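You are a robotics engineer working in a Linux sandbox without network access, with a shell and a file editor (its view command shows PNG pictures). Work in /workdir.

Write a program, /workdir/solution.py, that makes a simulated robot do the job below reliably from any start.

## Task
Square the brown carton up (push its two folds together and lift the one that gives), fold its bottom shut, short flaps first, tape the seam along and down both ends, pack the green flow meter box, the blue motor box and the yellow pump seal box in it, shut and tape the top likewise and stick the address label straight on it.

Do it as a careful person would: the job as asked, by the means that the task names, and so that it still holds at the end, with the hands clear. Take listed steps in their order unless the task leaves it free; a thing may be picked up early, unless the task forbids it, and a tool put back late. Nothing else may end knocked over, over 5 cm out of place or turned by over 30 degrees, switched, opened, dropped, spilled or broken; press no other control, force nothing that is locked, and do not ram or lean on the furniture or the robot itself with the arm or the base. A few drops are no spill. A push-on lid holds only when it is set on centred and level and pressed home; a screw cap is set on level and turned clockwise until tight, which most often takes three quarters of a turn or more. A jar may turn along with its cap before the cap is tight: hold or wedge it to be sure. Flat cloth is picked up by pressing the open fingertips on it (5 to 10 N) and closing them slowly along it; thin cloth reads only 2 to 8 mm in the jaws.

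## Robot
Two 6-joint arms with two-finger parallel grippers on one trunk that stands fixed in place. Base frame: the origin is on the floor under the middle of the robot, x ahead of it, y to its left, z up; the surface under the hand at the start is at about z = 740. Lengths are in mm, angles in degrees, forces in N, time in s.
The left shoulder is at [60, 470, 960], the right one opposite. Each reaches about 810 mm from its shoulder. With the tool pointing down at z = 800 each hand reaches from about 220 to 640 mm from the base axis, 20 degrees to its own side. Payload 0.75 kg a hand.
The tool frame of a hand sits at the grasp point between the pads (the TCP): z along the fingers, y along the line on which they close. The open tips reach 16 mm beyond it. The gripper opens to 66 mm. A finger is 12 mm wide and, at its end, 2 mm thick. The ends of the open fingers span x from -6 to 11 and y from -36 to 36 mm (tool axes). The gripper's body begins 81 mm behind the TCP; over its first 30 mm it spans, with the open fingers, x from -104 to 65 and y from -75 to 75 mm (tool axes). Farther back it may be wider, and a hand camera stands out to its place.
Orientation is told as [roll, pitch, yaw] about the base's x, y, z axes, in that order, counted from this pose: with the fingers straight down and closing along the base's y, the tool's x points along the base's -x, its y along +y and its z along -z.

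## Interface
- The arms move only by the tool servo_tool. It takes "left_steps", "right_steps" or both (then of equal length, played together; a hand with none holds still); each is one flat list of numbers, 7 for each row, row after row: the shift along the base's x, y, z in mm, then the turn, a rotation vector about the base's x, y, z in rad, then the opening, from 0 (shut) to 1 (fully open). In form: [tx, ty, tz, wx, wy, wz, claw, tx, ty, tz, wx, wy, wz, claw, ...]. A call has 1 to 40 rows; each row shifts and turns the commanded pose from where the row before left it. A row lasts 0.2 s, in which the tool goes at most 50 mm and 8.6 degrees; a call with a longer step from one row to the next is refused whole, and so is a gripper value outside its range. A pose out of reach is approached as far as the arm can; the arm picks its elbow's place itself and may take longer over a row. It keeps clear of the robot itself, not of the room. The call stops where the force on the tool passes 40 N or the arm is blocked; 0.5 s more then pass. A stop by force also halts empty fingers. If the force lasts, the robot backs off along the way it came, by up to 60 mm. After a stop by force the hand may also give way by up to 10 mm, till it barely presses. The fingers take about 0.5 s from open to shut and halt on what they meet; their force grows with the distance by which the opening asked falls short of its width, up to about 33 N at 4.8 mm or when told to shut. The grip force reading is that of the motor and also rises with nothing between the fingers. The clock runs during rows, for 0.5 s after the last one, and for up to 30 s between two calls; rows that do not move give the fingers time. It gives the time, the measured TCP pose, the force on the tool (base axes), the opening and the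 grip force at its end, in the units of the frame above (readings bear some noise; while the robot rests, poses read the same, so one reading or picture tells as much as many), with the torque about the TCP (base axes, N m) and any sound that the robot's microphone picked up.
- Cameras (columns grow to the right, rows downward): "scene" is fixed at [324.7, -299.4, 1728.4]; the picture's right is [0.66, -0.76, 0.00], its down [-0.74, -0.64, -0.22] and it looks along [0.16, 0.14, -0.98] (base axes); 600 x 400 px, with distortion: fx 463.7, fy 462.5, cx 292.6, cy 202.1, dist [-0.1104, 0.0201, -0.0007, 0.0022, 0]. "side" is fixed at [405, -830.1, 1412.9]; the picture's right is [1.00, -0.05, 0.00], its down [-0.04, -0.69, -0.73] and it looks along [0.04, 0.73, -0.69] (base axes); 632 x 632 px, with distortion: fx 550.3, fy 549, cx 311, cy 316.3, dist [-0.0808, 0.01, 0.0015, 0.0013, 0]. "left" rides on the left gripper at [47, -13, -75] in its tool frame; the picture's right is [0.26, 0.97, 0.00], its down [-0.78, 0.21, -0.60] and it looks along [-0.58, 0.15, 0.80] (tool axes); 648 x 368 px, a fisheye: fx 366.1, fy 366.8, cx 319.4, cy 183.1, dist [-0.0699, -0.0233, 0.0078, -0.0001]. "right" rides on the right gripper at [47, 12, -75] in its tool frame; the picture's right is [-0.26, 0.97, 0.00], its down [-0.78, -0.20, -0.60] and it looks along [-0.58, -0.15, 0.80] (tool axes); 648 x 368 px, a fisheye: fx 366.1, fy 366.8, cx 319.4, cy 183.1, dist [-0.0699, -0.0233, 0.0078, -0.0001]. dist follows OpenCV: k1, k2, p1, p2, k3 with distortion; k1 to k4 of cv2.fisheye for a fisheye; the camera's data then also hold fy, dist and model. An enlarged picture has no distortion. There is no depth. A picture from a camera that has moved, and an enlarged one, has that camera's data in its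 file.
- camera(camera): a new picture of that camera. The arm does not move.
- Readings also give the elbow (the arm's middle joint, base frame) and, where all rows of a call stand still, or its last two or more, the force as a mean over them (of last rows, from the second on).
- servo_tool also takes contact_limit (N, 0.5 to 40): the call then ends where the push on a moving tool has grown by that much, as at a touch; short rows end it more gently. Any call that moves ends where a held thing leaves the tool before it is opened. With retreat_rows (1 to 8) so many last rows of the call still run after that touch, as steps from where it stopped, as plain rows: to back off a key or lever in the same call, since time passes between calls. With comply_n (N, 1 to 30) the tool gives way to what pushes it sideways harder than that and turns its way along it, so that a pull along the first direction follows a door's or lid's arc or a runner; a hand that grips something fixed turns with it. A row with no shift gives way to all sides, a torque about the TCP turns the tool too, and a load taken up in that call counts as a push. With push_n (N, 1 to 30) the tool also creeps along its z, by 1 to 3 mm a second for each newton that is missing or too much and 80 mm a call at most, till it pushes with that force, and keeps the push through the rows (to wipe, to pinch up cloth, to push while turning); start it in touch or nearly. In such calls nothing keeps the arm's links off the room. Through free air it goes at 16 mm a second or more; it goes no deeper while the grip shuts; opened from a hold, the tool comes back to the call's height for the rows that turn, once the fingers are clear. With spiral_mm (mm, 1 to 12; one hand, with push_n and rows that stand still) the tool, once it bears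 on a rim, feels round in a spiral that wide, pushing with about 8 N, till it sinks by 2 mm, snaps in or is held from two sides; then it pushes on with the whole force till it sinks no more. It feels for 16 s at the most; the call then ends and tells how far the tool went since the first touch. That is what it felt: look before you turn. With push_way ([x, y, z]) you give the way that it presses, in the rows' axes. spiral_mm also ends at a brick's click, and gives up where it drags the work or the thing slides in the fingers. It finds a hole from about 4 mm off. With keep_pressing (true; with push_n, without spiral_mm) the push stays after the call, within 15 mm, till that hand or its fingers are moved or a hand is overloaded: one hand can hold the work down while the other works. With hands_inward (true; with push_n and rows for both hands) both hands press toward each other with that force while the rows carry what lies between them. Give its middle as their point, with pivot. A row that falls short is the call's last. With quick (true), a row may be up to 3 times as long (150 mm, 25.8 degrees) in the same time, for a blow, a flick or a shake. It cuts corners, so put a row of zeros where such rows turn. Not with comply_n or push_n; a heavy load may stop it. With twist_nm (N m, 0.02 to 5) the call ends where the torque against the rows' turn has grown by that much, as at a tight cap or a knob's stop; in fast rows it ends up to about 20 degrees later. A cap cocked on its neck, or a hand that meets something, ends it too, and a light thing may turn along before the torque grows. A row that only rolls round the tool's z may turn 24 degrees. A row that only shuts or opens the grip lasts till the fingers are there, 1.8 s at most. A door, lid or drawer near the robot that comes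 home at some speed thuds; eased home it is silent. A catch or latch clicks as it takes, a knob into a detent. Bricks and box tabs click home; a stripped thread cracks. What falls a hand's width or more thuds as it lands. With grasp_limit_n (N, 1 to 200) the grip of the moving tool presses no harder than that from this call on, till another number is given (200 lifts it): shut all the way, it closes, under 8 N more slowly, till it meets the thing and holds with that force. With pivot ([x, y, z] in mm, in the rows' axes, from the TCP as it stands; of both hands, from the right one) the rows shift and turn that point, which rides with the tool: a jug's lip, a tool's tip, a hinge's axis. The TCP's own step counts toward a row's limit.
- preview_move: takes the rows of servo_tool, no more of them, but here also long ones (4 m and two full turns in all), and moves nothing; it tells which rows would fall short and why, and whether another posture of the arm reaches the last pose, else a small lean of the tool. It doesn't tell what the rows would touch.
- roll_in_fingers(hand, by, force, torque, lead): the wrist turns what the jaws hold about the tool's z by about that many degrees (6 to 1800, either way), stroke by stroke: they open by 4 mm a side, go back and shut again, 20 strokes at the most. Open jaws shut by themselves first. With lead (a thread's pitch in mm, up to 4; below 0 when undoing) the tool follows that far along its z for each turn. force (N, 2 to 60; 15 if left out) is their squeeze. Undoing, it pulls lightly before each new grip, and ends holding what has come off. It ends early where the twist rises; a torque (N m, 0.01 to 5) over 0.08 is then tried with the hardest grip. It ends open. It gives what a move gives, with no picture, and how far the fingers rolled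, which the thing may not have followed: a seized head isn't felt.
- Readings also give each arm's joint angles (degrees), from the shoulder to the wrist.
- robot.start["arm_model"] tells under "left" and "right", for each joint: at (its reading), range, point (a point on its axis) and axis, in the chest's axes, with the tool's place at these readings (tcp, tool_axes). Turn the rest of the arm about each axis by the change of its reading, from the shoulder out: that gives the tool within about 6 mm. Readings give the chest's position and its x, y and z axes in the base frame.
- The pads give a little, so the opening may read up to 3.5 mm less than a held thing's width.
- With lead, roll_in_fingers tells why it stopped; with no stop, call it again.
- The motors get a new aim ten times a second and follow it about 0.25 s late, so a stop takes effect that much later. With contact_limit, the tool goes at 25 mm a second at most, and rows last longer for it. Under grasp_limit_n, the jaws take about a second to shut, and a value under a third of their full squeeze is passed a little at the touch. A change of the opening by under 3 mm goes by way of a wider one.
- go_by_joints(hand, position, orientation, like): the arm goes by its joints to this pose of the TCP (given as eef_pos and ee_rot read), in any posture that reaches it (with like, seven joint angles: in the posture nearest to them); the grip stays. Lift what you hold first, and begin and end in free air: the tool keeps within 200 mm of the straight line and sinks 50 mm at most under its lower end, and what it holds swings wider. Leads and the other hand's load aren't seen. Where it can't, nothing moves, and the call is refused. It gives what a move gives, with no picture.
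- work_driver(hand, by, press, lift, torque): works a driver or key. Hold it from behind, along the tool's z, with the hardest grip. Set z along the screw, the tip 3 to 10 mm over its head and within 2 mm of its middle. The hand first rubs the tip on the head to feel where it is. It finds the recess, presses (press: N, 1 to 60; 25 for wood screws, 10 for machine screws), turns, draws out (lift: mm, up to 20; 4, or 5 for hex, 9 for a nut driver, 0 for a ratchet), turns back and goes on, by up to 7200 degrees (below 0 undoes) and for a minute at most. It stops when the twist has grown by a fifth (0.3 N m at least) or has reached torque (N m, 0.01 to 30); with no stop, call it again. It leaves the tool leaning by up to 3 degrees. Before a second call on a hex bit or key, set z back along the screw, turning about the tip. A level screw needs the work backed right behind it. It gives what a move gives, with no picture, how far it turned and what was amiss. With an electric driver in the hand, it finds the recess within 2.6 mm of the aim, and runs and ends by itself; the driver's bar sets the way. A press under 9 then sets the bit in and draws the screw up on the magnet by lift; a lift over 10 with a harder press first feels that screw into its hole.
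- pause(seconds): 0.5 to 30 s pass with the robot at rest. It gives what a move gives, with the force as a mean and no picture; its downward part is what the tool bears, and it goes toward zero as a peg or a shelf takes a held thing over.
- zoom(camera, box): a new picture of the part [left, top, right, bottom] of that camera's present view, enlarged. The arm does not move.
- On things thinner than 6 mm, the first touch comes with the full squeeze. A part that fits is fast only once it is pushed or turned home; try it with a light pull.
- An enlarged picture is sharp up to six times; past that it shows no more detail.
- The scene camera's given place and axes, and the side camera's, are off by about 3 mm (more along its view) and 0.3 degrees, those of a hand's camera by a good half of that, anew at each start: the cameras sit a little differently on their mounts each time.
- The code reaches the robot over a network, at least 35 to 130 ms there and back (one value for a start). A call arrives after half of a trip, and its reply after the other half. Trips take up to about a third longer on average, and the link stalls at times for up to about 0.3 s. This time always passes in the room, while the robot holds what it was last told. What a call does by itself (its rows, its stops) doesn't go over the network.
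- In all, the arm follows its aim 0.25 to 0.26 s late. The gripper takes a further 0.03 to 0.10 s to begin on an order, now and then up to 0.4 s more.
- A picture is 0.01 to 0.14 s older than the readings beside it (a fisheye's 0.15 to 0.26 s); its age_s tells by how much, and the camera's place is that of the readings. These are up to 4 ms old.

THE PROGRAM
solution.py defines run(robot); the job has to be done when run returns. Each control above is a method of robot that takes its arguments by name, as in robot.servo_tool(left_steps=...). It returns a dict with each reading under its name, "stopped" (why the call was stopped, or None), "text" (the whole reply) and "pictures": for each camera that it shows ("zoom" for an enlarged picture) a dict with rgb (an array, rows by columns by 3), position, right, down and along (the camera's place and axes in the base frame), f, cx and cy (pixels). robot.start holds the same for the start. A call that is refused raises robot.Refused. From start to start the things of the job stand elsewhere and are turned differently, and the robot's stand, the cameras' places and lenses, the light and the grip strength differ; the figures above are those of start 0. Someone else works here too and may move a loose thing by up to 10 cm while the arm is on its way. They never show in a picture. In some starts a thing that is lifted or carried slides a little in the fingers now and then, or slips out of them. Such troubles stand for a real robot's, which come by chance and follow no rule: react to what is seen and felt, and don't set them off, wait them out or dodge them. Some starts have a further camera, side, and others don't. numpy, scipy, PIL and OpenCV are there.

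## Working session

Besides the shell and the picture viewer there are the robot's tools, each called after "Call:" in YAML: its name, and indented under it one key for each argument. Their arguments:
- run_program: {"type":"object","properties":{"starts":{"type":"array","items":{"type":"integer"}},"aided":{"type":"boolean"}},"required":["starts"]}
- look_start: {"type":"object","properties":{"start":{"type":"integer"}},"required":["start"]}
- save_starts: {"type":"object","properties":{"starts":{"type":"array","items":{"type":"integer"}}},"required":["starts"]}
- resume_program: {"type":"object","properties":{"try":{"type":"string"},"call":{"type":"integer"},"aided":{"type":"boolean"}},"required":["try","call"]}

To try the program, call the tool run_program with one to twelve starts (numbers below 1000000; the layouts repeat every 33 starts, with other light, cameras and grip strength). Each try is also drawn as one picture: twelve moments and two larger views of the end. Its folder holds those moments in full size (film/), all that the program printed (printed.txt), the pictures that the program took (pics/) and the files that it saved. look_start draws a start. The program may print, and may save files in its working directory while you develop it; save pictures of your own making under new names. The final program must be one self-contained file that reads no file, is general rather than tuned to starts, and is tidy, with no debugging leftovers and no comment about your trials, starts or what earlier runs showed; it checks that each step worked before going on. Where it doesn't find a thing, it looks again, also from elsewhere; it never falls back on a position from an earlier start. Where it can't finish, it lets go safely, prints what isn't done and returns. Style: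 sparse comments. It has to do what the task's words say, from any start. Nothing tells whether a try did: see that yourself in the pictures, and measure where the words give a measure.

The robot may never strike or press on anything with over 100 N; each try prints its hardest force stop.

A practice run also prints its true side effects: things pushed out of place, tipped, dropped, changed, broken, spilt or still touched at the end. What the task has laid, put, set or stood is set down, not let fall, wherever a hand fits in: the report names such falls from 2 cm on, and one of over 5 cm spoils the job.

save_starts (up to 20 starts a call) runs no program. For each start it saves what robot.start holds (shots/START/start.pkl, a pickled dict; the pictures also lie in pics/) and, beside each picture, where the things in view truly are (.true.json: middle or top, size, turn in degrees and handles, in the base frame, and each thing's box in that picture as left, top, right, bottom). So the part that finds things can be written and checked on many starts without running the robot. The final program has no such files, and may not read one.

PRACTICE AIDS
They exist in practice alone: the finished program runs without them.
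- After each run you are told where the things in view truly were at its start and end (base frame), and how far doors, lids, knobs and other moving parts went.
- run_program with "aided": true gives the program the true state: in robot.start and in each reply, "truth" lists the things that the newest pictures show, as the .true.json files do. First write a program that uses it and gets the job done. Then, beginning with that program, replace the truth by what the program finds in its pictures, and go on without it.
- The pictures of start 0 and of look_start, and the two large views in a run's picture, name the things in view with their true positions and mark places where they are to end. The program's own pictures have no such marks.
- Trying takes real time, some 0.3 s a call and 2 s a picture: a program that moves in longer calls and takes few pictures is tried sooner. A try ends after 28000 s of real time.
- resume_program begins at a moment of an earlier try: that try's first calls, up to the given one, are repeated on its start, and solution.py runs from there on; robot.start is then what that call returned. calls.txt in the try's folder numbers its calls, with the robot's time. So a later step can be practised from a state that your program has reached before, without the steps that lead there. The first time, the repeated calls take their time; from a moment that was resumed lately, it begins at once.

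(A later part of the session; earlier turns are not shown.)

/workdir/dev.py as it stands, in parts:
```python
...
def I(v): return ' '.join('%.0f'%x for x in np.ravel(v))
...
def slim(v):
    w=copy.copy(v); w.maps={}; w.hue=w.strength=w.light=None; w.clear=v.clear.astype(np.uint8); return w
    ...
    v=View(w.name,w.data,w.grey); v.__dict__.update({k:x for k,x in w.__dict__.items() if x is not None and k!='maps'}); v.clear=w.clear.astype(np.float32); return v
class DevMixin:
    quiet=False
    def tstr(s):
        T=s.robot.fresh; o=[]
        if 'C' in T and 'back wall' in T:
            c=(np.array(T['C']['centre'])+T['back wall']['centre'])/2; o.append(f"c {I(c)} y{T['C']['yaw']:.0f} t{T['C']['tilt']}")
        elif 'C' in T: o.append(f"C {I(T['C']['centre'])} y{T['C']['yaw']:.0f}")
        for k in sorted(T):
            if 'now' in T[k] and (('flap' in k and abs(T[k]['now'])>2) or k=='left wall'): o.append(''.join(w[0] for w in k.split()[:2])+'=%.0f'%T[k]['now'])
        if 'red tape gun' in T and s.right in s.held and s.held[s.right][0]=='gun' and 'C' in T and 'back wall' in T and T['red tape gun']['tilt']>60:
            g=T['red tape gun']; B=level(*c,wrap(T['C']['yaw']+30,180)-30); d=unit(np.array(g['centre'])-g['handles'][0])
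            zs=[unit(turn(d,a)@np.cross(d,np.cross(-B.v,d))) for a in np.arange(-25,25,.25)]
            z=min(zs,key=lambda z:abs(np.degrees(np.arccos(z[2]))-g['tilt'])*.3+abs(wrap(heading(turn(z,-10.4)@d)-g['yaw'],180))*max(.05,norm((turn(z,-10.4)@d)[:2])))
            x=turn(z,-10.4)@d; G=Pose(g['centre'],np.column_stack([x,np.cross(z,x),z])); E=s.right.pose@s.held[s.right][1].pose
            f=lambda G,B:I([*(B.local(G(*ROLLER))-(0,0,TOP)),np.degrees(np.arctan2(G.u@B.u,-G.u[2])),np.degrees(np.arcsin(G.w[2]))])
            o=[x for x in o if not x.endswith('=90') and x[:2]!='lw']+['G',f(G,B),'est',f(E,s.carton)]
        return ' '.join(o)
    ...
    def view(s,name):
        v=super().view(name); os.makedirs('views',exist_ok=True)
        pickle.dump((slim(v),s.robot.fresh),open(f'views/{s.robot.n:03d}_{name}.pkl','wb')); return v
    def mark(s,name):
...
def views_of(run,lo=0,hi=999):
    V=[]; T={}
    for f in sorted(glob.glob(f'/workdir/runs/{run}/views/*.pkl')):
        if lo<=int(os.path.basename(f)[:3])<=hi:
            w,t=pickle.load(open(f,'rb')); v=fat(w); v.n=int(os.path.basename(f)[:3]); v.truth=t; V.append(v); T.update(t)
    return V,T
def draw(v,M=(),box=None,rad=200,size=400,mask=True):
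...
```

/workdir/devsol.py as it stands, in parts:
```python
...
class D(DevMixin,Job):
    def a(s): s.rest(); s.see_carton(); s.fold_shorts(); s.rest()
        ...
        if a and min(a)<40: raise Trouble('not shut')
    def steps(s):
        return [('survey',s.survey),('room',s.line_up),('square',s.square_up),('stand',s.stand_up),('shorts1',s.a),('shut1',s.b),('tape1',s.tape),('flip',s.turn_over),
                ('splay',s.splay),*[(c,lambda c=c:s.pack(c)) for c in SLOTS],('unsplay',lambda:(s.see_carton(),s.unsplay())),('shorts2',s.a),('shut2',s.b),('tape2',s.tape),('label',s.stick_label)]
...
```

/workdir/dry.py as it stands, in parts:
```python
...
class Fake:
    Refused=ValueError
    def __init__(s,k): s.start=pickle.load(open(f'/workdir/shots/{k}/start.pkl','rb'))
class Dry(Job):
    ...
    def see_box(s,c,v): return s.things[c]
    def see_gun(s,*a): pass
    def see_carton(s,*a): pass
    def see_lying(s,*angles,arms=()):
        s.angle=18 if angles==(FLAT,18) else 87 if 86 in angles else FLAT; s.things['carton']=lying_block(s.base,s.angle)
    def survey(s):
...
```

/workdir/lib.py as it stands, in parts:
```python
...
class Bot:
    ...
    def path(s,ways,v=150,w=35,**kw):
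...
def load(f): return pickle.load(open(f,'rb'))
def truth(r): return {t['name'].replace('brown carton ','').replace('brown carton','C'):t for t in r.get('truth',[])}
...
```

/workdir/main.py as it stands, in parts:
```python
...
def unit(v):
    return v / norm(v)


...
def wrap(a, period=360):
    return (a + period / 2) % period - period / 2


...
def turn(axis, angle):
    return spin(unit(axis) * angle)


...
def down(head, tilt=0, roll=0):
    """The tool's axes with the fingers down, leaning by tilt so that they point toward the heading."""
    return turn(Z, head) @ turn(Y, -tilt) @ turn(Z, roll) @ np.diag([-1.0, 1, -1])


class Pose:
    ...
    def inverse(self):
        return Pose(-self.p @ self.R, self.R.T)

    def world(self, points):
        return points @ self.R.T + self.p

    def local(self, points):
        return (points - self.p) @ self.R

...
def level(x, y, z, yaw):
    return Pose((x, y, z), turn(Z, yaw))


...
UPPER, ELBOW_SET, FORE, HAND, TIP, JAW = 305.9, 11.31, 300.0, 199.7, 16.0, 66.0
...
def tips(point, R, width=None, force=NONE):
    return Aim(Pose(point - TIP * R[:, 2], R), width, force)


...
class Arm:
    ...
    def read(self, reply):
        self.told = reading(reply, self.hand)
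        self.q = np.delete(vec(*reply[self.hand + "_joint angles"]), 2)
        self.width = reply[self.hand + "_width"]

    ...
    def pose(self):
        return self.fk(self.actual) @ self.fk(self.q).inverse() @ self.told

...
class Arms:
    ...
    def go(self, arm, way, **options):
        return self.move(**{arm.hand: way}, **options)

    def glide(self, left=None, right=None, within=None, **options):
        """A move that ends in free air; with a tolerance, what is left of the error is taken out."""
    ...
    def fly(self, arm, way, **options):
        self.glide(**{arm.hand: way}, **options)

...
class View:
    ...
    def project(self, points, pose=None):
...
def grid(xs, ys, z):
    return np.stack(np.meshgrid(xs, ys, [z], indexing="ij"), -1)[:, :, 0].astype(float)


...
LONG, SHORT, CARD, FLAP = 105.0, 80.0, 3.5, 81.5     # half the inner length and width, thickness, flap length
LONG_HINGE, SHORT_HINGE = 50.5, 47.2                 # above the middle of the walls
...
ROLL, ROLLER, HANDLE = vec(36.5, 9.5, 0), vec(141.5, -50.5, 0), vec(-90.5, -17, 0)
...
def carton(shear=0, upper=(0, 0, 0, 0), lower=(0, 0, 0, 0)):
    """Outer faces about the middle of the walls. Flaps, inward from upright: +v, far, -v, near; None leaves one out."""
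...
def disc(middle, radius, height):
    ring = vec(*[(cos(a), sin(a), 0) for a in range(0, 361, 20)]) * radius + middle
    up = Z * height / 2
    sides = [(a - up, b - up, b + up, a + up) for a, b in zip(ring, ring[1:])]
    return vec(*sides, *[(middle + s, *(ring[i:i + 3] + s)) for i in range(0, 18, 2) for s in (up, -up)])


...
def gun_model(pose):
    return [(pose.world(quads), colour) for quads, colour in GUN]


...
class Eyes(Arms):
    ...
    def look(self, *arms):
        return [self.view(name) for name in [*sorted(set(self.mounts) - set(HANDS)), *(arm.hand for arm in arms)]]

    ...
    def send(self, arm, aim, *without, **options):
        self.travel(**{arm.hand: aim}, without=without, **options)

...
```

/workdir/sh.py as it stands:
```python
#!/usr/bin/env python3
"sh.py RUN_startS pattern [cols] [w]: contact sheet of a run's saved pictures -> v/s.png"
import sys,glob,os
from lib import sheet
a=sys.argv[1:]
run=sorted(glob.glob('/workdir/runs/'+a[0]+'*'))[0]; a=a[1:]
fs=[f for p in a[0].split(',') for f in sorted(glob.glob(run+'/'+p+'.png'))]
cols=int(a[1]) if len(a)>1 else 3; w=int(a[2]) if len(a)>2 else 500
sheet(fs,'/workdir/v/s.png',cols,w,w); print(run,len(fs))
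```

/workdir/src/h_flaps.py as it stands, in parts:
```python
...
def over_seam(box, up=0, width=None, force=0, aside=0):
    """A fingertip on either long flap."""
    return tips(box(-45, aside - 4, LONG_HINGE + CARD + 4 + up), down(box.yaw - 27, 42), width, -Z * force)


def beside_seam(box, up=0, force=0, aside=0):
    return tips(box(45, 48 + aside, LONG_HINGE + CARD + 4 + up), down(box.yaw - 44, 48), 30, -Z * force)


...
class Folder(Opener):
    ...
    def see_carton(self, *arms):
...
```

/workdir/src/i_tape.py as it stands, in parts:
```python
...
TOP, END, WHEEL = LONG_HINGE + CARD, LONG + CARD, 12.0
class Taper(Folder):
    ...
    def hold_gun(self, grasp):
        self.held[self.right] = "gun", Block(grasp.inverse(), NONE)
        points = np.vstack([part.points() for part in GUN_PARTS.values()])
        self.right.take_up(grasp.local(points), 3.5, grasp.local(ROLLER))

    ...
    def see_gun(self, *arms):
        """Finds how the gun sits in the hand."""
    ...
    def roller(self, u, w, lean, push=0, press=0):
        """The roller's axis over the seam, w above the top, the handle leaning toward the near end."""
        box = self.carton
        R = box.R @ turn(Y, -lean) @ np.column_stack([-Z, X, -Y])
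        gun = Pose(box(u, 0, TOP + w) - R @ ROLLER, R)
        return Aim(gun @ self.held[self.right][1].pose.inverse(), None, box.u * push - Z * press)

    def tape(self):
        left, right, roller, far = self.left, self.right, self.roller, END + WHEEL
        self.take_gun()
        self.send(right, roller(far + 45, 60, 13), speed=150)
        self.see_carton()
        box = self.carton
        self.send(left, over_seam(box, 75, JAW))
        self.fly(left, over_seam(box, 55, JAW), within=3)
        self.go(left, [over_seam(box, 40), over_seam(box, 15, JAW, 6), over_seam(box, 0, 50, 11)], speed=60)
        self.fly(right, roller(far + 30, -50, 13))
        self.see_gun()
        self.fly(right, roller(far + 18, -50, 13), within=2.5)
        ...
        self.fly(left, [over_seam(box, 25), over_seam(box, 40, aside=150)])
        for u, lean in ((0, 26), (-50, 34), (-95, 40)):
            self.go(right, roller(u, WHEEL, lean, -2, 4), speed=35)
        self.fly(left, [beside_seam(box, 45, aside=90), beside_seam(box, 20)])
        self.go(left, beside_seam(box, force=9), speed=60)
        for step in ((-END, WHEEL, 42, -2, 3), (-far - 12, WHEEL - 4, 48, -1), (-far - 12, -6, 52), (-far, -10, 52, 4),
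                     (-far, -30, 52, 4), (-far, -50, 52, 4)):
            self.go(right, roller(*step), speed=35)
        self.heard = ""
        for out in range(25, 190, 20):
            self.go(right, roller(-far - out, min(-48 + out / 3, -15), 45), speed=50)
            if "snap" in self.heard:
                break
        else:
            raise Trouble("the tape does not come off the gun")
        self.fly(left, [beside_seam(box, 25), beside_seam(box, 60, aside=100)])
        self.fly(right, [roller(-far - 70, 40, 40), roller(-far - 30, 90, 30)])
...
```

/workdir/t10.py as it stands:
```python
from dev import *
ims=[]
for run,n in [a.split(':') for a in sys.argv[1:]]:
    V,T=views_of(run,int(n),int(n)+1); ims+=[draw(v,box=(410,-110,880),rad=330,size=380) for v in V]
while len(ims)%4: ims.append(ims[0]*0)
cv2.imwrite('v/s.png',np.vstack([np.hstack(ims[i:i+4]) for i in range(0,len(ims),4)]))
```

Call:
resume_program:
  try: "068_start27"
  call: 166
  aided: true

```text
start 27: the program ran to its end; ended at 339 s after 53 calls; force stops 0; side effects: pk carton front bottom is still touched; pk gun is still touched; picture: runs/069_start27/film.png
truly, at the start (base frame, mm): brown carton middle [480.0, -80.0, 742.0], turned -90.0 degrees; green flow meter box middle [431.0, 215.0, 759.0], turned 76.0 degrees; brown carton inside top [435.0, -80.0, 823.0], turned -90.0 degrees; blue motor box middle [554.0, 81.0, 760.0], turned 123.0 degrees; yellow pump seal box middle [335.0, 253.0, 754.0], turned -42.0 degrees; address label middle [568.0, 210.0, 815.0], turned -90.0 degrees; brown carton left bottom flap middle [393.0, -55.0, 748.0], turned to 0.0 degrees (shut 90.0, open 0.0); brown carton front bottom flap middle [389.0, -80.0,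 742.0], turned to 0.0 degrees (shut 90.0, open 0.0); brown carton back bottom flap middle [389.0, -240.0, 751.0], turned to 0.0 degrees (shut 90.0, open 0.0); label feeder middle [601.0, 210.0, 777.0], turned -90.0 degrees; brown carton right bottom flap middle [393.0, -265.0, 745.0], turned to -0.0 degrees (shut 90.0, open 0.0); brown carton left wall middle [480.0, -55.0, 748.0], turned to 2.0 degrees (shut 90.0, open 0.0); brown carton back wall middle [480.0, -240.0, 751.0], turned to 178.0 degrees (shut 90.0, open 0.0); brown carton right wall middle [480.0, -265.0, 745.0], turned to 2.0 degrees (shut 90.0, open 0.0); brown carton left top flap middle [567.0, -55.0, 748.0], turned to 0.0 degrees (shut 90.0, open 0.0); brown carton front top flap middle [571.0, -80.0, 742.0], turned to 0.0 degrees (shut 90.0, open 0.0)
truly, at the end (base frame, mm): brown carton middle [442.0, -59.0, 871.0], turned 146.0 degrees; green flow meter box middle [431.0, 215.0, 759.0], turned 76.0 degrees; brown carton inside top [396.0, -126.0, 916.0], turned 146.0 degrees; blue motor box middle [554.0, 81.0, 760.0], turned 123.0 degrees; yellow pump seal box middle [335.0, 253.0, 754.0], turned -42.0 degrees; address label middle [568.0, 210.0, 815.0], turned -90.0 degrees; brown carton front bottom flap middle [419.0, -92.0, 922.0], turned to 90.3 degrees (shut 90.0, open 0.0); brown carton left bottom flap middle [451.0, -163.0, 918.0], turned to 90.0 degrees (shut 90.0, open 0.0); red tape gun middle [92.0, 69.0, 1052.0], turned -22.0 degrees; brown carton left wall middle [485.0, -186.0, 871.0], turned to 90.0 degrees (shut 90.0, open 0.0); brown carton back bottom flap middle [369.0, -167.0, 946.0], turned to 53.2 degrees (shut 90.0, open 0.0); brown carton right bottom flap middle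 [341.0, -90.0, 918.0], turned to 90.0 degrees (shut 90.0, open 0.0); brown carton back wall middle [351.0, -194.0, 871.0], turned to 90.0 degrees (shut 90.0, open 0.0); brown carton front top flap middle [441.0, -59.0, 780.0], turned to 1.1 degrees (shut 90.0, open 0.0); brown carton right wall middle [307.0, -67.0, 871.0], turned to 90.0 degrees (shut 90.0, open 0.0); brown carton left top flap middle [485.0, -186.0, 784.0], turned to -0.0 degrees (shut 90.0, open 0.0)
truly, parts that move: brown carton left bottom flap turns from 90 (shut) to 0 (open) degrees: 0 at the start, 0 to 90 on the way, 90 at the end; brown carton front bottom flap turns from 90 (shut) to 0 (open) degrees: 0 at the start, -1.4 to 90.3 on the way, 90.3 at the end; brown carton back bottom flap turns from 90 (shut) to 0 (open) degrees: 0 at the start, -1.5 to 90.3 on the way, 53.2 at the end; brown carton right bottom flap turns from 90 (shut) to 0 (open) degrees: -0 at the start, -0 to 90 on the way, 90 at the end; brown carton left wall turns from 90 (shut) to 0 (open) degrees: 2 at the start, 2 to 90.4 on the way, 90 at the end; brown carton back wall turns from 90 (shut) to 0 (open) degrees: 178 at the start, 89.6 to 178 on the way, 90 at the end; brown carton right wall turns from 90 (shut) to 0 (open) degrees: 2 at the start, 2 to 90.4 on the way, 90 at the end; brown carton left top flap turns from 90 (shut) to 0 (open) degrees: 0 at the start, 0 to 0 on the way, -0 at the end
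tape1 Trouble('the tape does not come off the gun') [1693]
```

```bash
cd /workdir; W=200 ./rl 069 27 'tape:' | sed 's/tape:16//'; ./py t10.py 069_start27:185 069_start27:218
```

```text
== 069_start27
#178 284s 67 R 531 -212 1175 e -2 4 -0 r1 w22 f15 | c 398 -130 871 y147 t90 bb=51 fb=51 lb=88 rb=88 G 161 37 63 13 -10 est 161 4 60 13 -0 
#181 290s 70 L 355 -99 1017 e -1 -1 1 r0 w66 f13 | c 398 -130 871 y147 t90 bb=51 fb=51 lb=88 rb=88 G 162 37 64 13 -10 est 161 4 61 13 -1 
#182 290s 71 L 355 -99 997 e 0 1 1 r0 w66 f5 | c 398 -130 871 y147 t90 bb=51 fb=51 lb=88 rb=88 G 162 37 64 13 -10 est 161 4 61 13 -1 
#183 292s 72 L 355 -99 942 e -0 2 1 r1 w50 f21 F 0 0 -11 | c 397 -130 871 y146 t90 G 162 44 64 13 -11 est 161 4 61 13 -1 
#184 294s 73 R 520 -204 1065 e 1 -3 3 r0 w22 f3 | c 397 -130 871 y146 t90 G 155 35 -44 13 -9 est 154 -1 -47 13 -0 
#187 295s 75 R 510 -201 1063 e -2 3 -2 r1 w22 f14 | c 397 -130 871 y146 t90 G 141 14 -53 14 -3 est 135 2 -52 13 -0 
#188 296s 75 R 510 -201 1063 e 0 -2 -3 r1 w22 f13 | c 397 -130 871 y146 t90 G 145 9 -54 13 -3 est 139 -3 -53 13 0 
#189 297s 75 R 510 -201 1063 e -1 0 1 r0 w22 f11 | c 397 -130 871 y146 t90 G 142 12 -50 14 -3 est 137 -1 -49 13 0 
#190 298s 78 R 495 -192 1063 e 1 -2 3 r5 w22 f18 F -3 2 0 | c 396 -130 871 y146 t90 G 122 20 -48 12 -6 est 107 3 -46 8 -1 
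#191 300s 78 R 495 -192 1093 e 0 -1 1 r5 w22 f15 F -3 2 0 | c 396 -130 871 y146 t90 G 120 16 -21 12 -5 est 105 1 -19 8 -1  heard: rip
#192 301s 78 R 495 -192 1113 e -3 2 6 r6 w22 f9 F -3 2 0 | c 396 -130 871 y146 t90 G 115 20 4 12 -5 est 100 4 6 8 -1  heard: rip
#193 302s 78 R 489 -188 1122 e -5 6 -0 r4 w22 f14 F -3 2 -2 | c 396 -130 871 y146 t90 G 111 20 7 14 -5 est 95 4 8 10 -0 
#194 303s 78 R 479 -181 1125 e -2 1 -3 r3 w22 f14 F -2 1 -4 | c 396 -130 871 y146 t90 G 111 18 7 15 -5 est 97 -0 8 12 0 
#195 304s 78 R 455 -166 1125 e -4 3 2 r3 w22 f12 F -2 1 -4 | c 396 -130 871 y146 t90 G 77 21 12 15 -6 est 64 2 14 12 -0 
#196 306s 78 R 430 -150 1125 e -4 4 2 r3 w22 f12 F -2 1 -4 | c 396 -130 871 y146 t90 G 45 20 12 14 -6 est 34 2 14 12 -0 
#197 309s 79 L 436 27 982 e 4 2 -5 r1 w50 f14 | c 397 -128 871 y146 t90 bb=53 G 40 22 12 13 -7 est 33 2 14 12 -0 
#198 312s 81 R 358 -103 1119 e -4 2 3 r4 w22 f11 F -2 1 -4 | c 397 -128 871 y146 t90 bb=53 G -8 24 13 24 -9 est -17 0 13 22 -0  heard: snap
#199 315s 81 R 295 -63 1110 e -3 1 3 r3 w22 f8 F -2 1 -4 | c 397 -128 871 y146 t90 bb=53 G -54 21 13 32 -8 est -64 0 11 31 -0 
#200 317s 81 R 243 -29 1102 e -6 3 4 r4 w22 f9 F -2 1 -4 | c 391 -124 876 y146 t90 bb=53 G -96 20 6 38 -7 est -112 1 10 36 -1 
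#201 319s 82 L 461 -101 961 e -4 -2 5 r1 w30 f22 | c 391 -124 876 y146 t90 bb=53 G -95 19 6 38 -7 est -112 2 10 36 -1 
#202 321s 83 L 461 -101 941 e -0 -0 3 r0 w30 f21 F 0 0 -9 | c 396 -127 871 y146 t90 bb=53 G -102 19 12 38 -7 est -113 2 10 37 -0 
#203 322s 86 R 227 -18 1098 e -9 2 -6 r5 w22 f12 F -2 1 -3 | c 396 -127 871 y146 t90 bb=53 G -120 12 -1 39 -6 est -130 -5 -2 37 1 
#204 324s 86 R 193 3 1083 e -4 -0 2 r0 w22 f12 F -1 1 0 | c 396 -127 871 y146 t90 bb=53 G -126 17 14 50 -6 est -135 -1 11 48 0 
#205 325s 86 R 184 9 1061 e 1 -1 4 r2 w22 f2 | c 396 -127 871 y146 t90 bb=53 G -118 17 6 55 -6 est -127 1 2 54 -0 
#206 326s 86 R 194 2 1057 e 18 -7 4 r7 w22 f14 F 3 -2 0 | c 396 -127 871 y146 t90 bb=53 G -78 17 13 60 -5 est -87 -1 9 59 -0 
#207 327s 86 R 194 2 1037 e 15 -5 15 r9 w22 f8 F 3 -2 0 | c 396 -126 871 y146 t90 bb=53 G -75 21 12 63 -6 est -85 4 6 61 -2 
#208 329s 86 R 194 2 1017 e 14 -4 18 r10 w23 f8 F 3 -2 0 | c 396 -126 871 y146 t90 bb=53 G -65 21 12 69 -6 est -84 6 -10 62 -2 
#209 330s 89 R 189 6 1041 e 1 -0 20 r5 w24 f3 | c 396 -126 871 y146 t90 bb=53 G -107 24 11 58 -8 est -133 9 -11 49 -3 
#210 331s 89 R 172 17 1048 e 0 -2 3 r2 w22 f12 | c 396 -126 871 y146 t90 bb=53 G -150 18 -23 48 -7 est -160 0 -27 47 -0 
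#211 332s 89 R 155 28 1055 e -1 -1 3 r2 w22 f13 | c 396 -126 871 y146 t90 bb=53 G -173 18 -17 48 -7 est -181 -1 -20 47 -0 
#212 333s 89 R 138 39 1061 e 0 -1 3 r2 w22 f12 | c 396 -126 871 y146 t90 bb=53 G -191 19 -10 48 -7 est -200 0 -13 47 -0 
#213 334s 89 R 122 49 1066 e 0 -1 3 r2 w22 f13 | c 396 -126 871 y146 t90 bb=53 G -211 18 -5 48 -7 est -220 -0 -9 47 -0 
#214 336s 89 R 105 60 1066 e 1 -1 4 r2 w22 f12 | c 396 -126 871 y146 t90 bb=53 G -231 17 -3 48 -7 est -239 0 -7 47 -0 
#215 337s 89 R 88 71 1066 e 1 -1 4 r2 w22 f14 | c 396 -126 871 y146 t90 bb=53 G -251 17 -4 48 -7 est -259 0 -7 47 -0 
#216 338s 89 R 71 82 1066 e -0 -1 4 r2 w22 f14 | c 396 -126 871 y146 t90 bb=53 G -272 16 -4 48 -7 est -281 1 -8 47 -0 
#217 339s 89 R 54 93 1066 e -0 -2 4 r2 w22 f13 | c 396 -126 871 y146 t90 bb=53 G -291 15 -4 48 -7 est -300 0 -7 47 -0 
```

View /workdir/v/s.png

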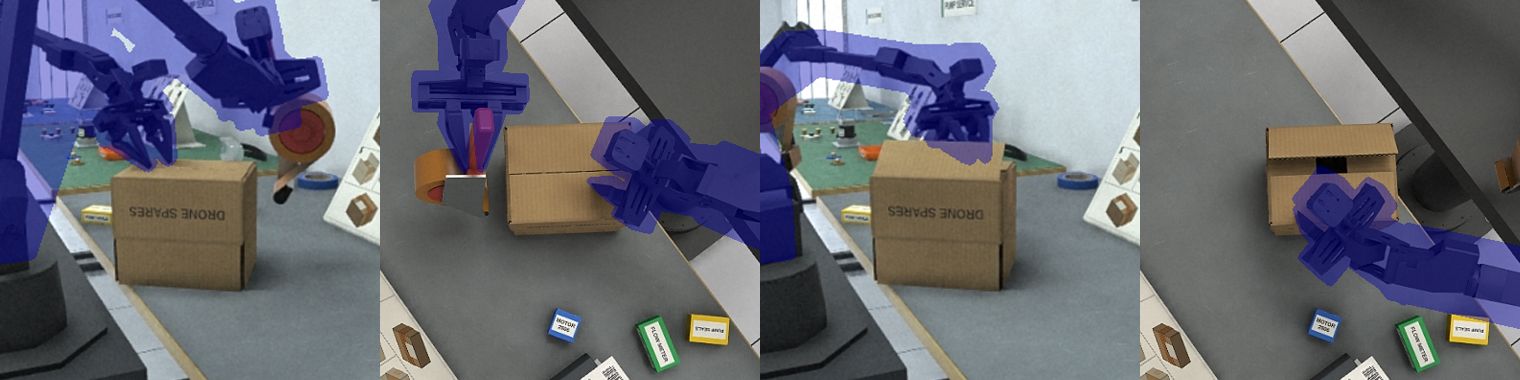

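```bash
cd /workdir && cat > t13.py <<'E'
from dev import *
ims=[]
for run,n in [a.split(':') for a in sys.argv[1:]]:
    V,T=views_of(run,int(n),int(n)+1)
    g=V[0].truth['red tape gun']; T=V[0].truth; print(g)
    c=(np.array(T['C']['centre'])+T['back wall']['centre'])/2; B=level(*c,wrap(T['C']['yaw']+30,180)-30)
    d=unit(np.array(g['centre'])-g['handles'][0]); z=unit(-B.v+d*(B.v@d)); x=turn(z,-10.4)@d; G=Pose(g['centre'],np.column_stack([x,np.cross(z,x),z]))
    print(I(B.local(G(*ROLLER))),I(B.local(G.p)),I(d@B.R*94))
    for v in V: ims.append(draw(v,gun_model(G)+[(G.world(disc(ROLLER,12,50)),0),(B.world(carton(0,(90,)*4)),0)],box=G(60,-20,0),rad=210,size=720,mask=False))
cv2.imwrite('v/s.png',np.hstack(ims))
E
./py t13.py 069_start27:185
```

```text
{'name': 'red tape gun', 'centre': [546.0, -216.0, 1028.0], 'size': [307.0, 125.0, 58.0], 'yaw': 4.0, 'tilt': 100, 'foot_top_z': [861.0, 1194.0], 'handles': [[505.0, -209.0, 1113.0]]}
155 35 10 172 12 157 38 17 -84
```

View /workdir/v/s.png

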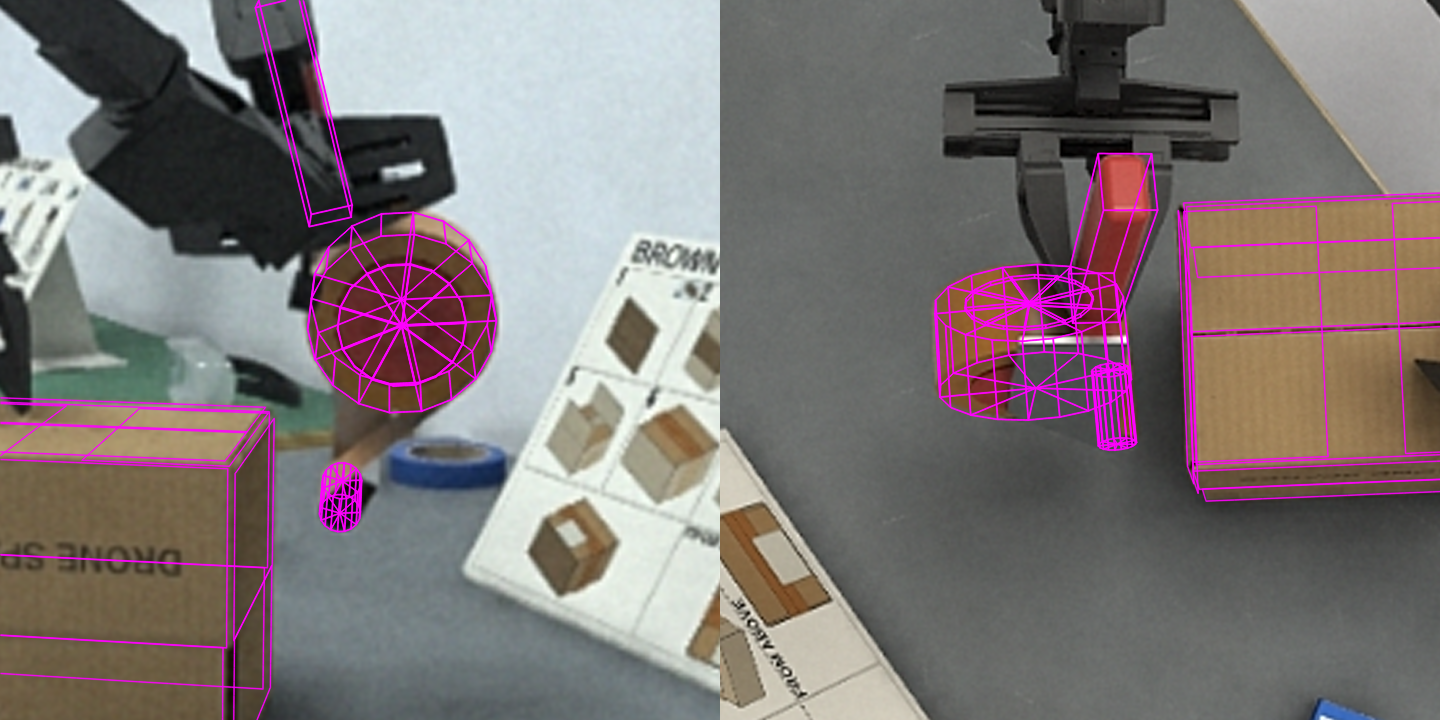

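```bash
cd /workdir && ls runs/014_start5/*.png runs/043_start5/*.png runs/046_start5/*.png runs/051_start5/*.png | tr '\n' ' '; cat > t14.py <<'E'
from dev import *
ims=[]
for k in (0,5,27):
    st=pickle.load(open(f'shots/{k}/start.pkl','rb'))
    V=[View(n,st['pictures'][n]) for n in('scene','side')]; G=LAY=pickle.load(open('lay.pkl','rb'))[k]['gun']
    v=max(V,key=lambda v:-unit(G.p-v.pose.p)[2])
    for z in (-27,):
        P=G.world(grid(np.arange(-160,170,.5),np.arange(-75,80,.5),z)); uv=v.project(P).astype(np.float32)
        im=cv2.remap(v.data['rgb'][:,:,::-1],uv[...,0],uv[...,1],cv2.INTER_CUBIC).transpose(1,0,2)[::-1].copy()
        for x in range(-150,170,50): cv2.line(im,(2*(x+160),0),(2*(x+160),310),(255,0,255),1); cv2.putText(im,str(x),(2*(x+160)+2,12),0,.4,(255,255,0))
        for y in range(-50,80,50): cv2.line(im,(0,310-2*(y+75)),(660,310-2*(y+75)),(255,0,255),1)
        ims.append(im); print(v.name,I(G.local(v.pose.p)))
cv2.imwrite('v/s.png',np.vstack(ims))
E
./py t14.py
```

```text
runs/014_start5/a0.png runs/014_start5/a1.png runs/014_start5/a2.png runs/014_start5/a3.png runs/014_start5/a4.png runs/014_start5/a5.png runs/014_start5/a6.png runs/014_start5/a7.png runs/014_start5/film.png runs/043_start5/a.png runs/043_start5/b.png runs/043_start5/film.png runs/046_start5/a.png runs/046_start5/film.png runs/046_start5/sa.png runs/051_start5/a.png runs/051_start5/b.png runs/051_start5/film.png side -186 -114 644
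scene -99 549 1022
side 150 488 1027
```

View /workdir/v/s.png

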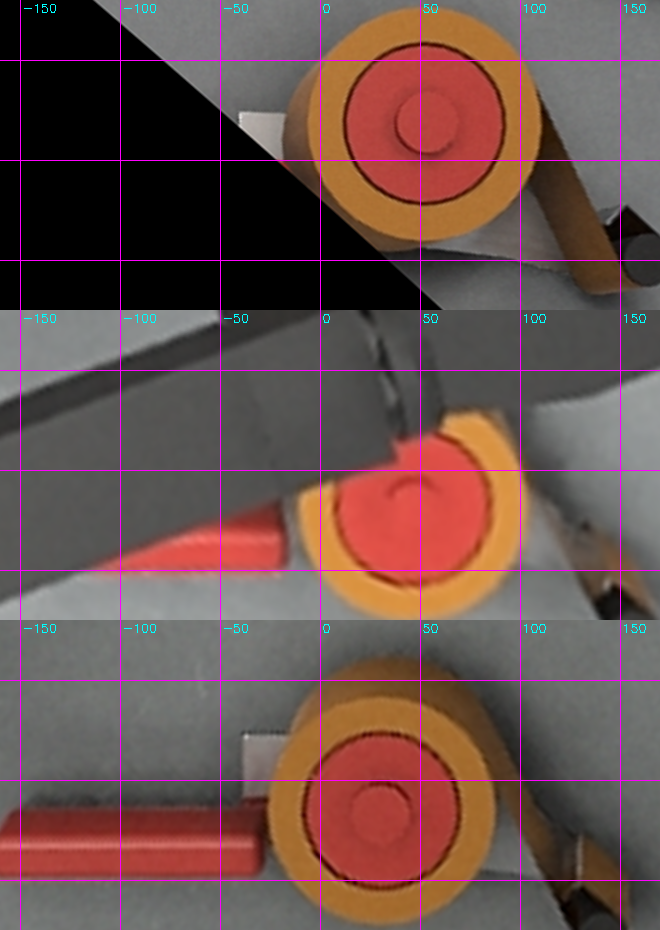

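```bash
cd /workdir && python3 - <<'E'
p='dev.py'; s=open(p).read()
a=s.index("            g=T['red tape gun']; B="); b=s.index("            f=lambda G,B")
s=s[:a]+"            B=level(*c,wrap(T['C']['yaw']+30,180)-30); E=s.right.pose@s.held[s.right][1].pose; G=true_gun(T,E.w)\n"+s[b:]
s=s.replace("class DevMixin:","""def true_gun(T,w):
    g=T['red tape gun']; d=unit(np.array(g['centre'])-g['handles'][0]); z=unit(w-d*(w@d)); x=turn(z,-10.4)@d
    return Pose(g['centre'],np.column_stack([x,np.cross(z,x),z]))
class DevMixin:""")
s=s.replace("pickle.dump((slim(v),s.robot.fresh)","v.est=dict(carton=s.carton,flaps=getattr(s,'flaps',None),right=s.right.pose,left=s.left.pose,held={a.hand:h for a,h in s.held.items()})\n        pickle.dump((slim(v),s.robot.fresh)")
open(p,'w').write(s)
p='src/h_flaps.py'; s=open(p).read()
s=s.replace("return tips(box(45, 48 + aside, LONG_HINGE + CARD + 4 + up), down(box.yaw - 44, 48), 30, -Z * force)","return tips(box(5, 52 + aside, LONG_HINGE + CARD + 4 + up), down(box.yaw - 66, 50), 20, -Z * force)")
open(p,'w').write(s)
p='src/i_tape.py'; s=open(p).read()
a=s.index("        self.send(right, roller(far + 45, 60, 13), speed=150)"); b=s.index('        self.heard = ""')
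s=s[:a]+'''        self.send(right, roller(far + 35, 30, 13), speed=150)
        self.see_carton()
        box = self.carton
        self.send(left, over_seam(box, 75, JAW))
        self.see_gun(left)
        self.glide(over_seam(box, 55, JAW), roller(far + 30, 15, 13), within=3)
        self.go(left, [over_seam(box, 40), over_seam(box, 15, JAW, 6), over_seam(box, 0, 50, 11)], speed=60)
        self.see_gun(left)
        self.fly(right, [roller(far + 30, -52, 13), roller(far + 18, -52, 13)], within=2.5)
        for step in ((far, -52, 13, -4), (far, -20, 13, -4), (far, 0, 13, -4), (far - 4, 9, 14, -3, 2),
                     (END, WHEEL, 15, -2, 4), (80, WHEEL, 15, -2, 4), (45, WHEEL, 15, -1, 5)):
            self.go(right, roller(*step), speed=35)
        self.fly(left, [over_seam(box, 25), over_seam(box, 40, aside=110), beside_seam(box, 30, aside=40),
                        beside_seam(box, 15)])
        self.go(left, beside_seam(box, force=11), speed=60)
        for step in ((0, WHEEL, 26, -2, 4), (-50, WHEEL, 34, -2, 4), (-95, WHEEL, 40, -2, 4), (-END - 4, WHEEL, 42, -2, 3),
                     (-far - 8, 6, 46, -2, 1), (-far - 16, -10, 50, -1, 1), (-far - 12, -22, 52, 0, 1),
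                     (-far, -24, 52, 3, 1), (-far, -38, 52, 3.5, 1), (-far, -54, 52, 3.5, 1)):
            self.go(right, roller(*step), speed=35)
'''+s[b:]
open(p,'w').write(s)
p='devsol.py'; s=open(p).read()
s=s.replace("    def steps(s):","""    def see_gun(s,*a):
        s.look(*a); E=s.right.pose@s.held[s.right][1].pose
        if 'red tape gun' in s.robot.fresh: s.hold_gun(true_gun(s.robot.fresh,E.w).inverse()@s.right.pose)
    def steps(s):""")
open(p,'w').write(s)
E
./mk; echo green > stop.txt; cp devsol.py solution.py; H=1 ./py chk.py 260 2>&1 | tail
```

```text
t
192.60000000000002
```

Call:
resume_program:
  try: "068_start27"
  call: 166
  aided: true

```text
start 27: the program ran to its end; ended at 273 s after 11 calls; force stops 0; side effects: none; picture: runs/070_start27/film.png
truly, at the start (base frame, mm): brown carton middle [480.0, -80.0, 742.0], turned -90.0 degrees; green flow meter box middle [431.0, 215.0, 759.0], turned 76.0 degrees; brown carton inside top [435.0, -80.0, 823.0], turned -90.0 degrees; blue motor box middle [554.0, 81.0, 760.0], turned 123.0 degrees; yellow pump seal box middle [335.0, 253.0, 754.0], turned -42.0 degrees; address label middle [568.0, 210.0, 815.0], turned -90.0 degrees; brown carton left bottom flap middle [393.0, -55.0, 748.0], turned to 0.0 degrees (shut 90.0, open 0.0); brown carton front bottom flap middle [389.0, -80.0, 742.0], turned to 0.0 degrees (shut 90.0, open 0.0); brown carton back bottom flap middle [389.0, -240.0, 751.0], turned to 0.0 degrees (shut 90.0, open 0.0); label feeder middle [601.0, 210.0, 777.0], turned -90.0 degrees; brown carton right bottom flap middle [393.0, -265.0, 745.0], turned to -0.0 degrees (shut 90.0, open 0.0); brown carton left wall middle [480.0, -55.0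, 748.0], turned to 2.0 degrees (shut 90.0, open 0.0); brown carton back wall middle [480.0, -240.0, 751.0], turned to 178.0 degrees (shut 90.0, open 0.0); brown carton right wall middle [480.0, -265.0, 745.0], turned to 2.0 degrees (shut 90.0, open 0.0); brown carton left top flap middle [567.0, -55.0, 748.0], turned to 0.0 degrees (shut 90.0, open 0.0); brown carton front top flap middle [571.0, -80.0, 742.0], turned to 0.0 degrees (shut 90.0, open 0.0)
truly, at the end (base frame, mm): brown carton middle [444.0, -62.0, 871.0], turned 147.0 degrees; green flow meter box middle [431.0, 215.0, 759.0], turned 76.0 degrees; brown carton inside top [400.0, -130.0, 916.0], turned 147.0 degrees; blue motor box middle [554.0, 81.0, 760.0], turned 123.0 degrees; yellow pump seal box middle [335.0, 253.0, 754.0], turned -42.0 degrees; address label middle [568.0, 210.0, 815.0], turned -90.0 degrees; red tape gun middle [498.0, -516.0, 769.0], turned 11.0 degrees; brown carton left top flap middle [488.0, -187.0, 784.0], turned to -0.0 degrees (shut 90.0, open 0.0); brown carton left wall middle [488.0, -187.0, 871.0], turned to 88.5 degrees (shut 90.0, open 0.0); brown carton back top flap middle [353.0, -196.0, 780.0], turned to 1.6 degrees (shut 90.0, open 0.0); brown carton back wall middle [352.0, -197.0, 871.0], turned to 91.5 degrees (shut 90.0, open 0.0); brown carton left bottom flap middle [454.0, -164.0, 919.0], turned to 88.3 degrees (shut 90.0, open 0.0); brown carton back bottom flap middle [369.0, -171.0, 948.0], turned to 50.6 degrees (shut 90.0, open 0.0)
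truly, parts that move: brown carton left bottom flap turns from 90 (shut) to 0 (open) degrees: 0 at the start, 0 to 88.3 on the way, 88.3 at the end; brown carton front bottom flap turns from 90 (shut) to 0 (open) degrees: 0 at the start, 0 to 0 on the way, 0 at the end; brown carton back bottom flap turns from 90 (shut) to 0 (open) degrees: 0 at the start, 0 to 50.6 on the way, 50.6 at the end; brown carton right bottom flap turns from 90 (shut) to 0 (open) degrees: -0 at the start, -0 to -0 on the way, -0 at the end; brown carton left wall turns from 90 (shut) to 0 (open) degrees: 2 at the start, 2 to 88.5 on the way, 88.5 at the end; brown carton back wall turns from 90 (shut) to 0 (open) degrees: 178 at the start, 91.5 to 178 on the way, 91.5 at the end; brown carton right wall turns from 90 (shut) to 0 (open) degrees: 2 at the start, 2 to 2 on the way, 2 at the end; brown carton left top flap turns from 90 (shut) to 0 (open) degrees: 0 at the start, 0 to 0 on the way, -0 at the end
tape1 Trouble('the arm stopped in row 3 (right hand): the held thing left the tool') [1666, 1628, 380]
```

```bash
cd /workdir; W=200 ./rl 070 27 '^#|MARK|Err|Trouble' | sed 's/tape:16//' | tail -n +10
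```

```text
main.Trouble: the arm stopped in row 3 (right hand): the held thing left the tool
```

```bash
cd /workdir && cut -c1-250 runs/070_start27/log.txt | grep -v '^ '; grep -il "slip\|slid" runs/*/printed.txt runs/*/log.txt | head
```

```text
RESUME shut1 /workdir/st/260.2_314.3_585.8_1045.6_315.3_-589.6_1045.4.pk2 [ 260.2  314.4  585.6 1045.3  315.6 -589.6 1045.4]
#167 265s take_gun:1609 R 458 -541 857 e 0 1 -1 r0 w66 f11 | c 398 -130 871 y147 t90 bb=51 lb=88 lw=88 
#170 267s take_gun:1614 R 459 -541 817 e -2 0 0 r1 w66 f6 | c 398 -130 871 y147 t90 bb=51 lb=88 lw=88 
#171 268s take_gun:1615 R 459 -541 807 e 0 -0 1 r0 w66 f4 | c 398 -130 871 y147 t90 bb=51 lb=88 lw=88 
#172 269s take_gun:1616 R 459 -541 767 e -1 -0 1 r0 w66 f3 | c 398 -130 871 y147 t90 bb=51 lb=88 lw=88 
#173 270s take_gun:1617 R 459 -541 767 e -1 -1 0 r0 w22 f6 | c 398 -130 871 y147 t90 bb=51 lb=88 lw=88 
#174 272s take_gun:1627 R 459 -541 797 e 2 -1 3 r1 w22 f9 | c 398 -130 871 y147 t90 bb=51 lb=88 lw=88 
#175 273s take_gun:1628 R 459 -541 917 e 6 -1 -96 r2 w0 f5 | c 398 -130 871 y147 t90 bb=51 lb=88 lw=88 STOP stopped in row 3 (right hand): the held thing left the tool; the commanded pose is now the measured one
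Traceback (most recent call last):
main.Trouble: the arm stopped in row 3 (right hand): the held thing left the tool

runs/062_start0/log.txt
runs/062_start11/log.txt
runs/062_start3/log.txt
runs/062_start5/log.txt
runs/066_start11/log.txt
runs/066_start27/log.txt
runs/066_start3/log.txt
```

```bash
cd /workdir && grep -h "take_gun:162[78]\|take_gun:1[56][0-9][0-9].*w22\|bend_wrist" runs/06[6-9]*/log.txt | cut -c1-75; cat > t12.py <<'E'
from dev import *
for r in ('066_start3','066_start11','066_start27','068_start27','069_start27'):
    o=[]
    for f in sorted(glob.glob(f'runs/{r}/views/*side.pkl')):
        w,t=pickle.load(open(f,'rb')); g=t.get('red tape gun')
        if g and g['centre'][2]>800: o.append((os.path.basename(f)[:3],g['tilt'],g['yaw']))
    print(r,o)
E
./py t12.py; python3 sh.py 014_start5 'a[0-7]' 4 380
```

```text
#216 339s take_gun:1610 R 419 -566 797 e 5 -1 0 r1 w22 f10 | c 419 -78 871 
#217 341s take_gun:1611 R 419 -566 917 e 2 1 -1 r1 w22 f11 | c 419 -78 871 
#218 346s bend_wrist:1616 R 508 -565 1083 e 2 -0 -1 r0 w22 f11 | C 451 -3 8
#163 259s take_gun:1600 R 459 -541 767 e 1 -1 1 r1 w22 f4 | c 422 -88 871 y
#164 260s take_gun:1610 R 459 -541 797 e 2 -1 0 r0 w22 f10 | c 422 -88 871 
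#165 262s take_gun:1611 R 459 -541 917 e 2 -1 -1 r0 w22 f10 | c 422 -88 871
#166 267s bend_wrist:1616 R 508 -565 1083 e -0 -1 2 r1 w22 f13 | C 466 -20 
#191 305s take_gun:1600 R 407 -596 767 e -1 -1 0 r0 w22 f5 | C 462 7 871 y1
#192 306s take_gun:1610 R 407 -596 797 e 2 -1 1 r1 w22 f11 | C 462 7 871 y1
#193 308s take_gun:1611 R 407 -596 917 e 2 0 1 r1 w22 f10 | C 462 7 871 y15
#194 313s bend_wrist:1616 R 508 -565 1083 e -3 -1 -2 r0 w22 f12 | C 462 7 8
#166 261s take_gun:1604 R 459 -541 767 e -1 -0 -1 r1 w22 f3 | c 364 -186 87
#167 262s take_gun:1614 R 459 -541 797 e -1 -0 -2 r1 w22 f12 | c 364 -186 8
#168 264s take_gun:1615 R 459 -541 917 e -1 -0 -1 r1 w22 f11 | c 364 -186 8
#169 269s bend_wrist:1620 R 508 -565 1083 e 0 -0 2 r1 w22 f12 | c 364 -186 
#173 270s take_gun:1617 R 459 -541 767 e -1 -2 0 r0 w22 f5 | c 398 -130 871
#174 272s take_gun:1627 R 459 -541 797 e -2 -2 -2 r1 w22 f11 | c 398 -130 8
#175 274s take_gun:1628 R 459 -541 917 e -1 -2 -1 r1 w22 f10 | c 398 -130 8
#176 279s bend_wrist:1633 R 508 -565 1083 e 1 1 2 r0 w22 f11 | C 444 -62 87
#173 270s take_gun:1617 R 459 -541 767 e -0 -2 0 r0 w22 f6 | c 398 -130 871
#174 272s take_gun:1627 R 459 -541 797 e -1 -1 -2 r0 w22 f11 | c 398 -130 8
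#175 273s take_gun:1628 R 459 -541 917 e -0 -1 -1 r0 w22 f11 | c 398 -130 8
#176 279s bend_wrist:1633 R 508 -565 1083 e 0 0 1 r1 w22 f12 | C 444 -62 87
066_start3 [('198', 133, 56.0), ('207', 59, 156.0), ('216', 59, 156.0), ('218', 59, 156.0)]
066_start11 [('222', 111, 41.0), ('228', 111, 41.0), ('260', 117, 32.0)]
066_start27 [('170', 91, -25.0), ('176', 91, -24.0), ('208', 93, -27.0)]
068_start27 [('180', 95, -13.0), ('186', 95, -13.0), ('218', 92, -31.0)]
069_start27 [('180', 100, 6.0), ('186', 100, 4.0), ('219', 97, -22.0)]
/workdir/runs/014_start5 8
```

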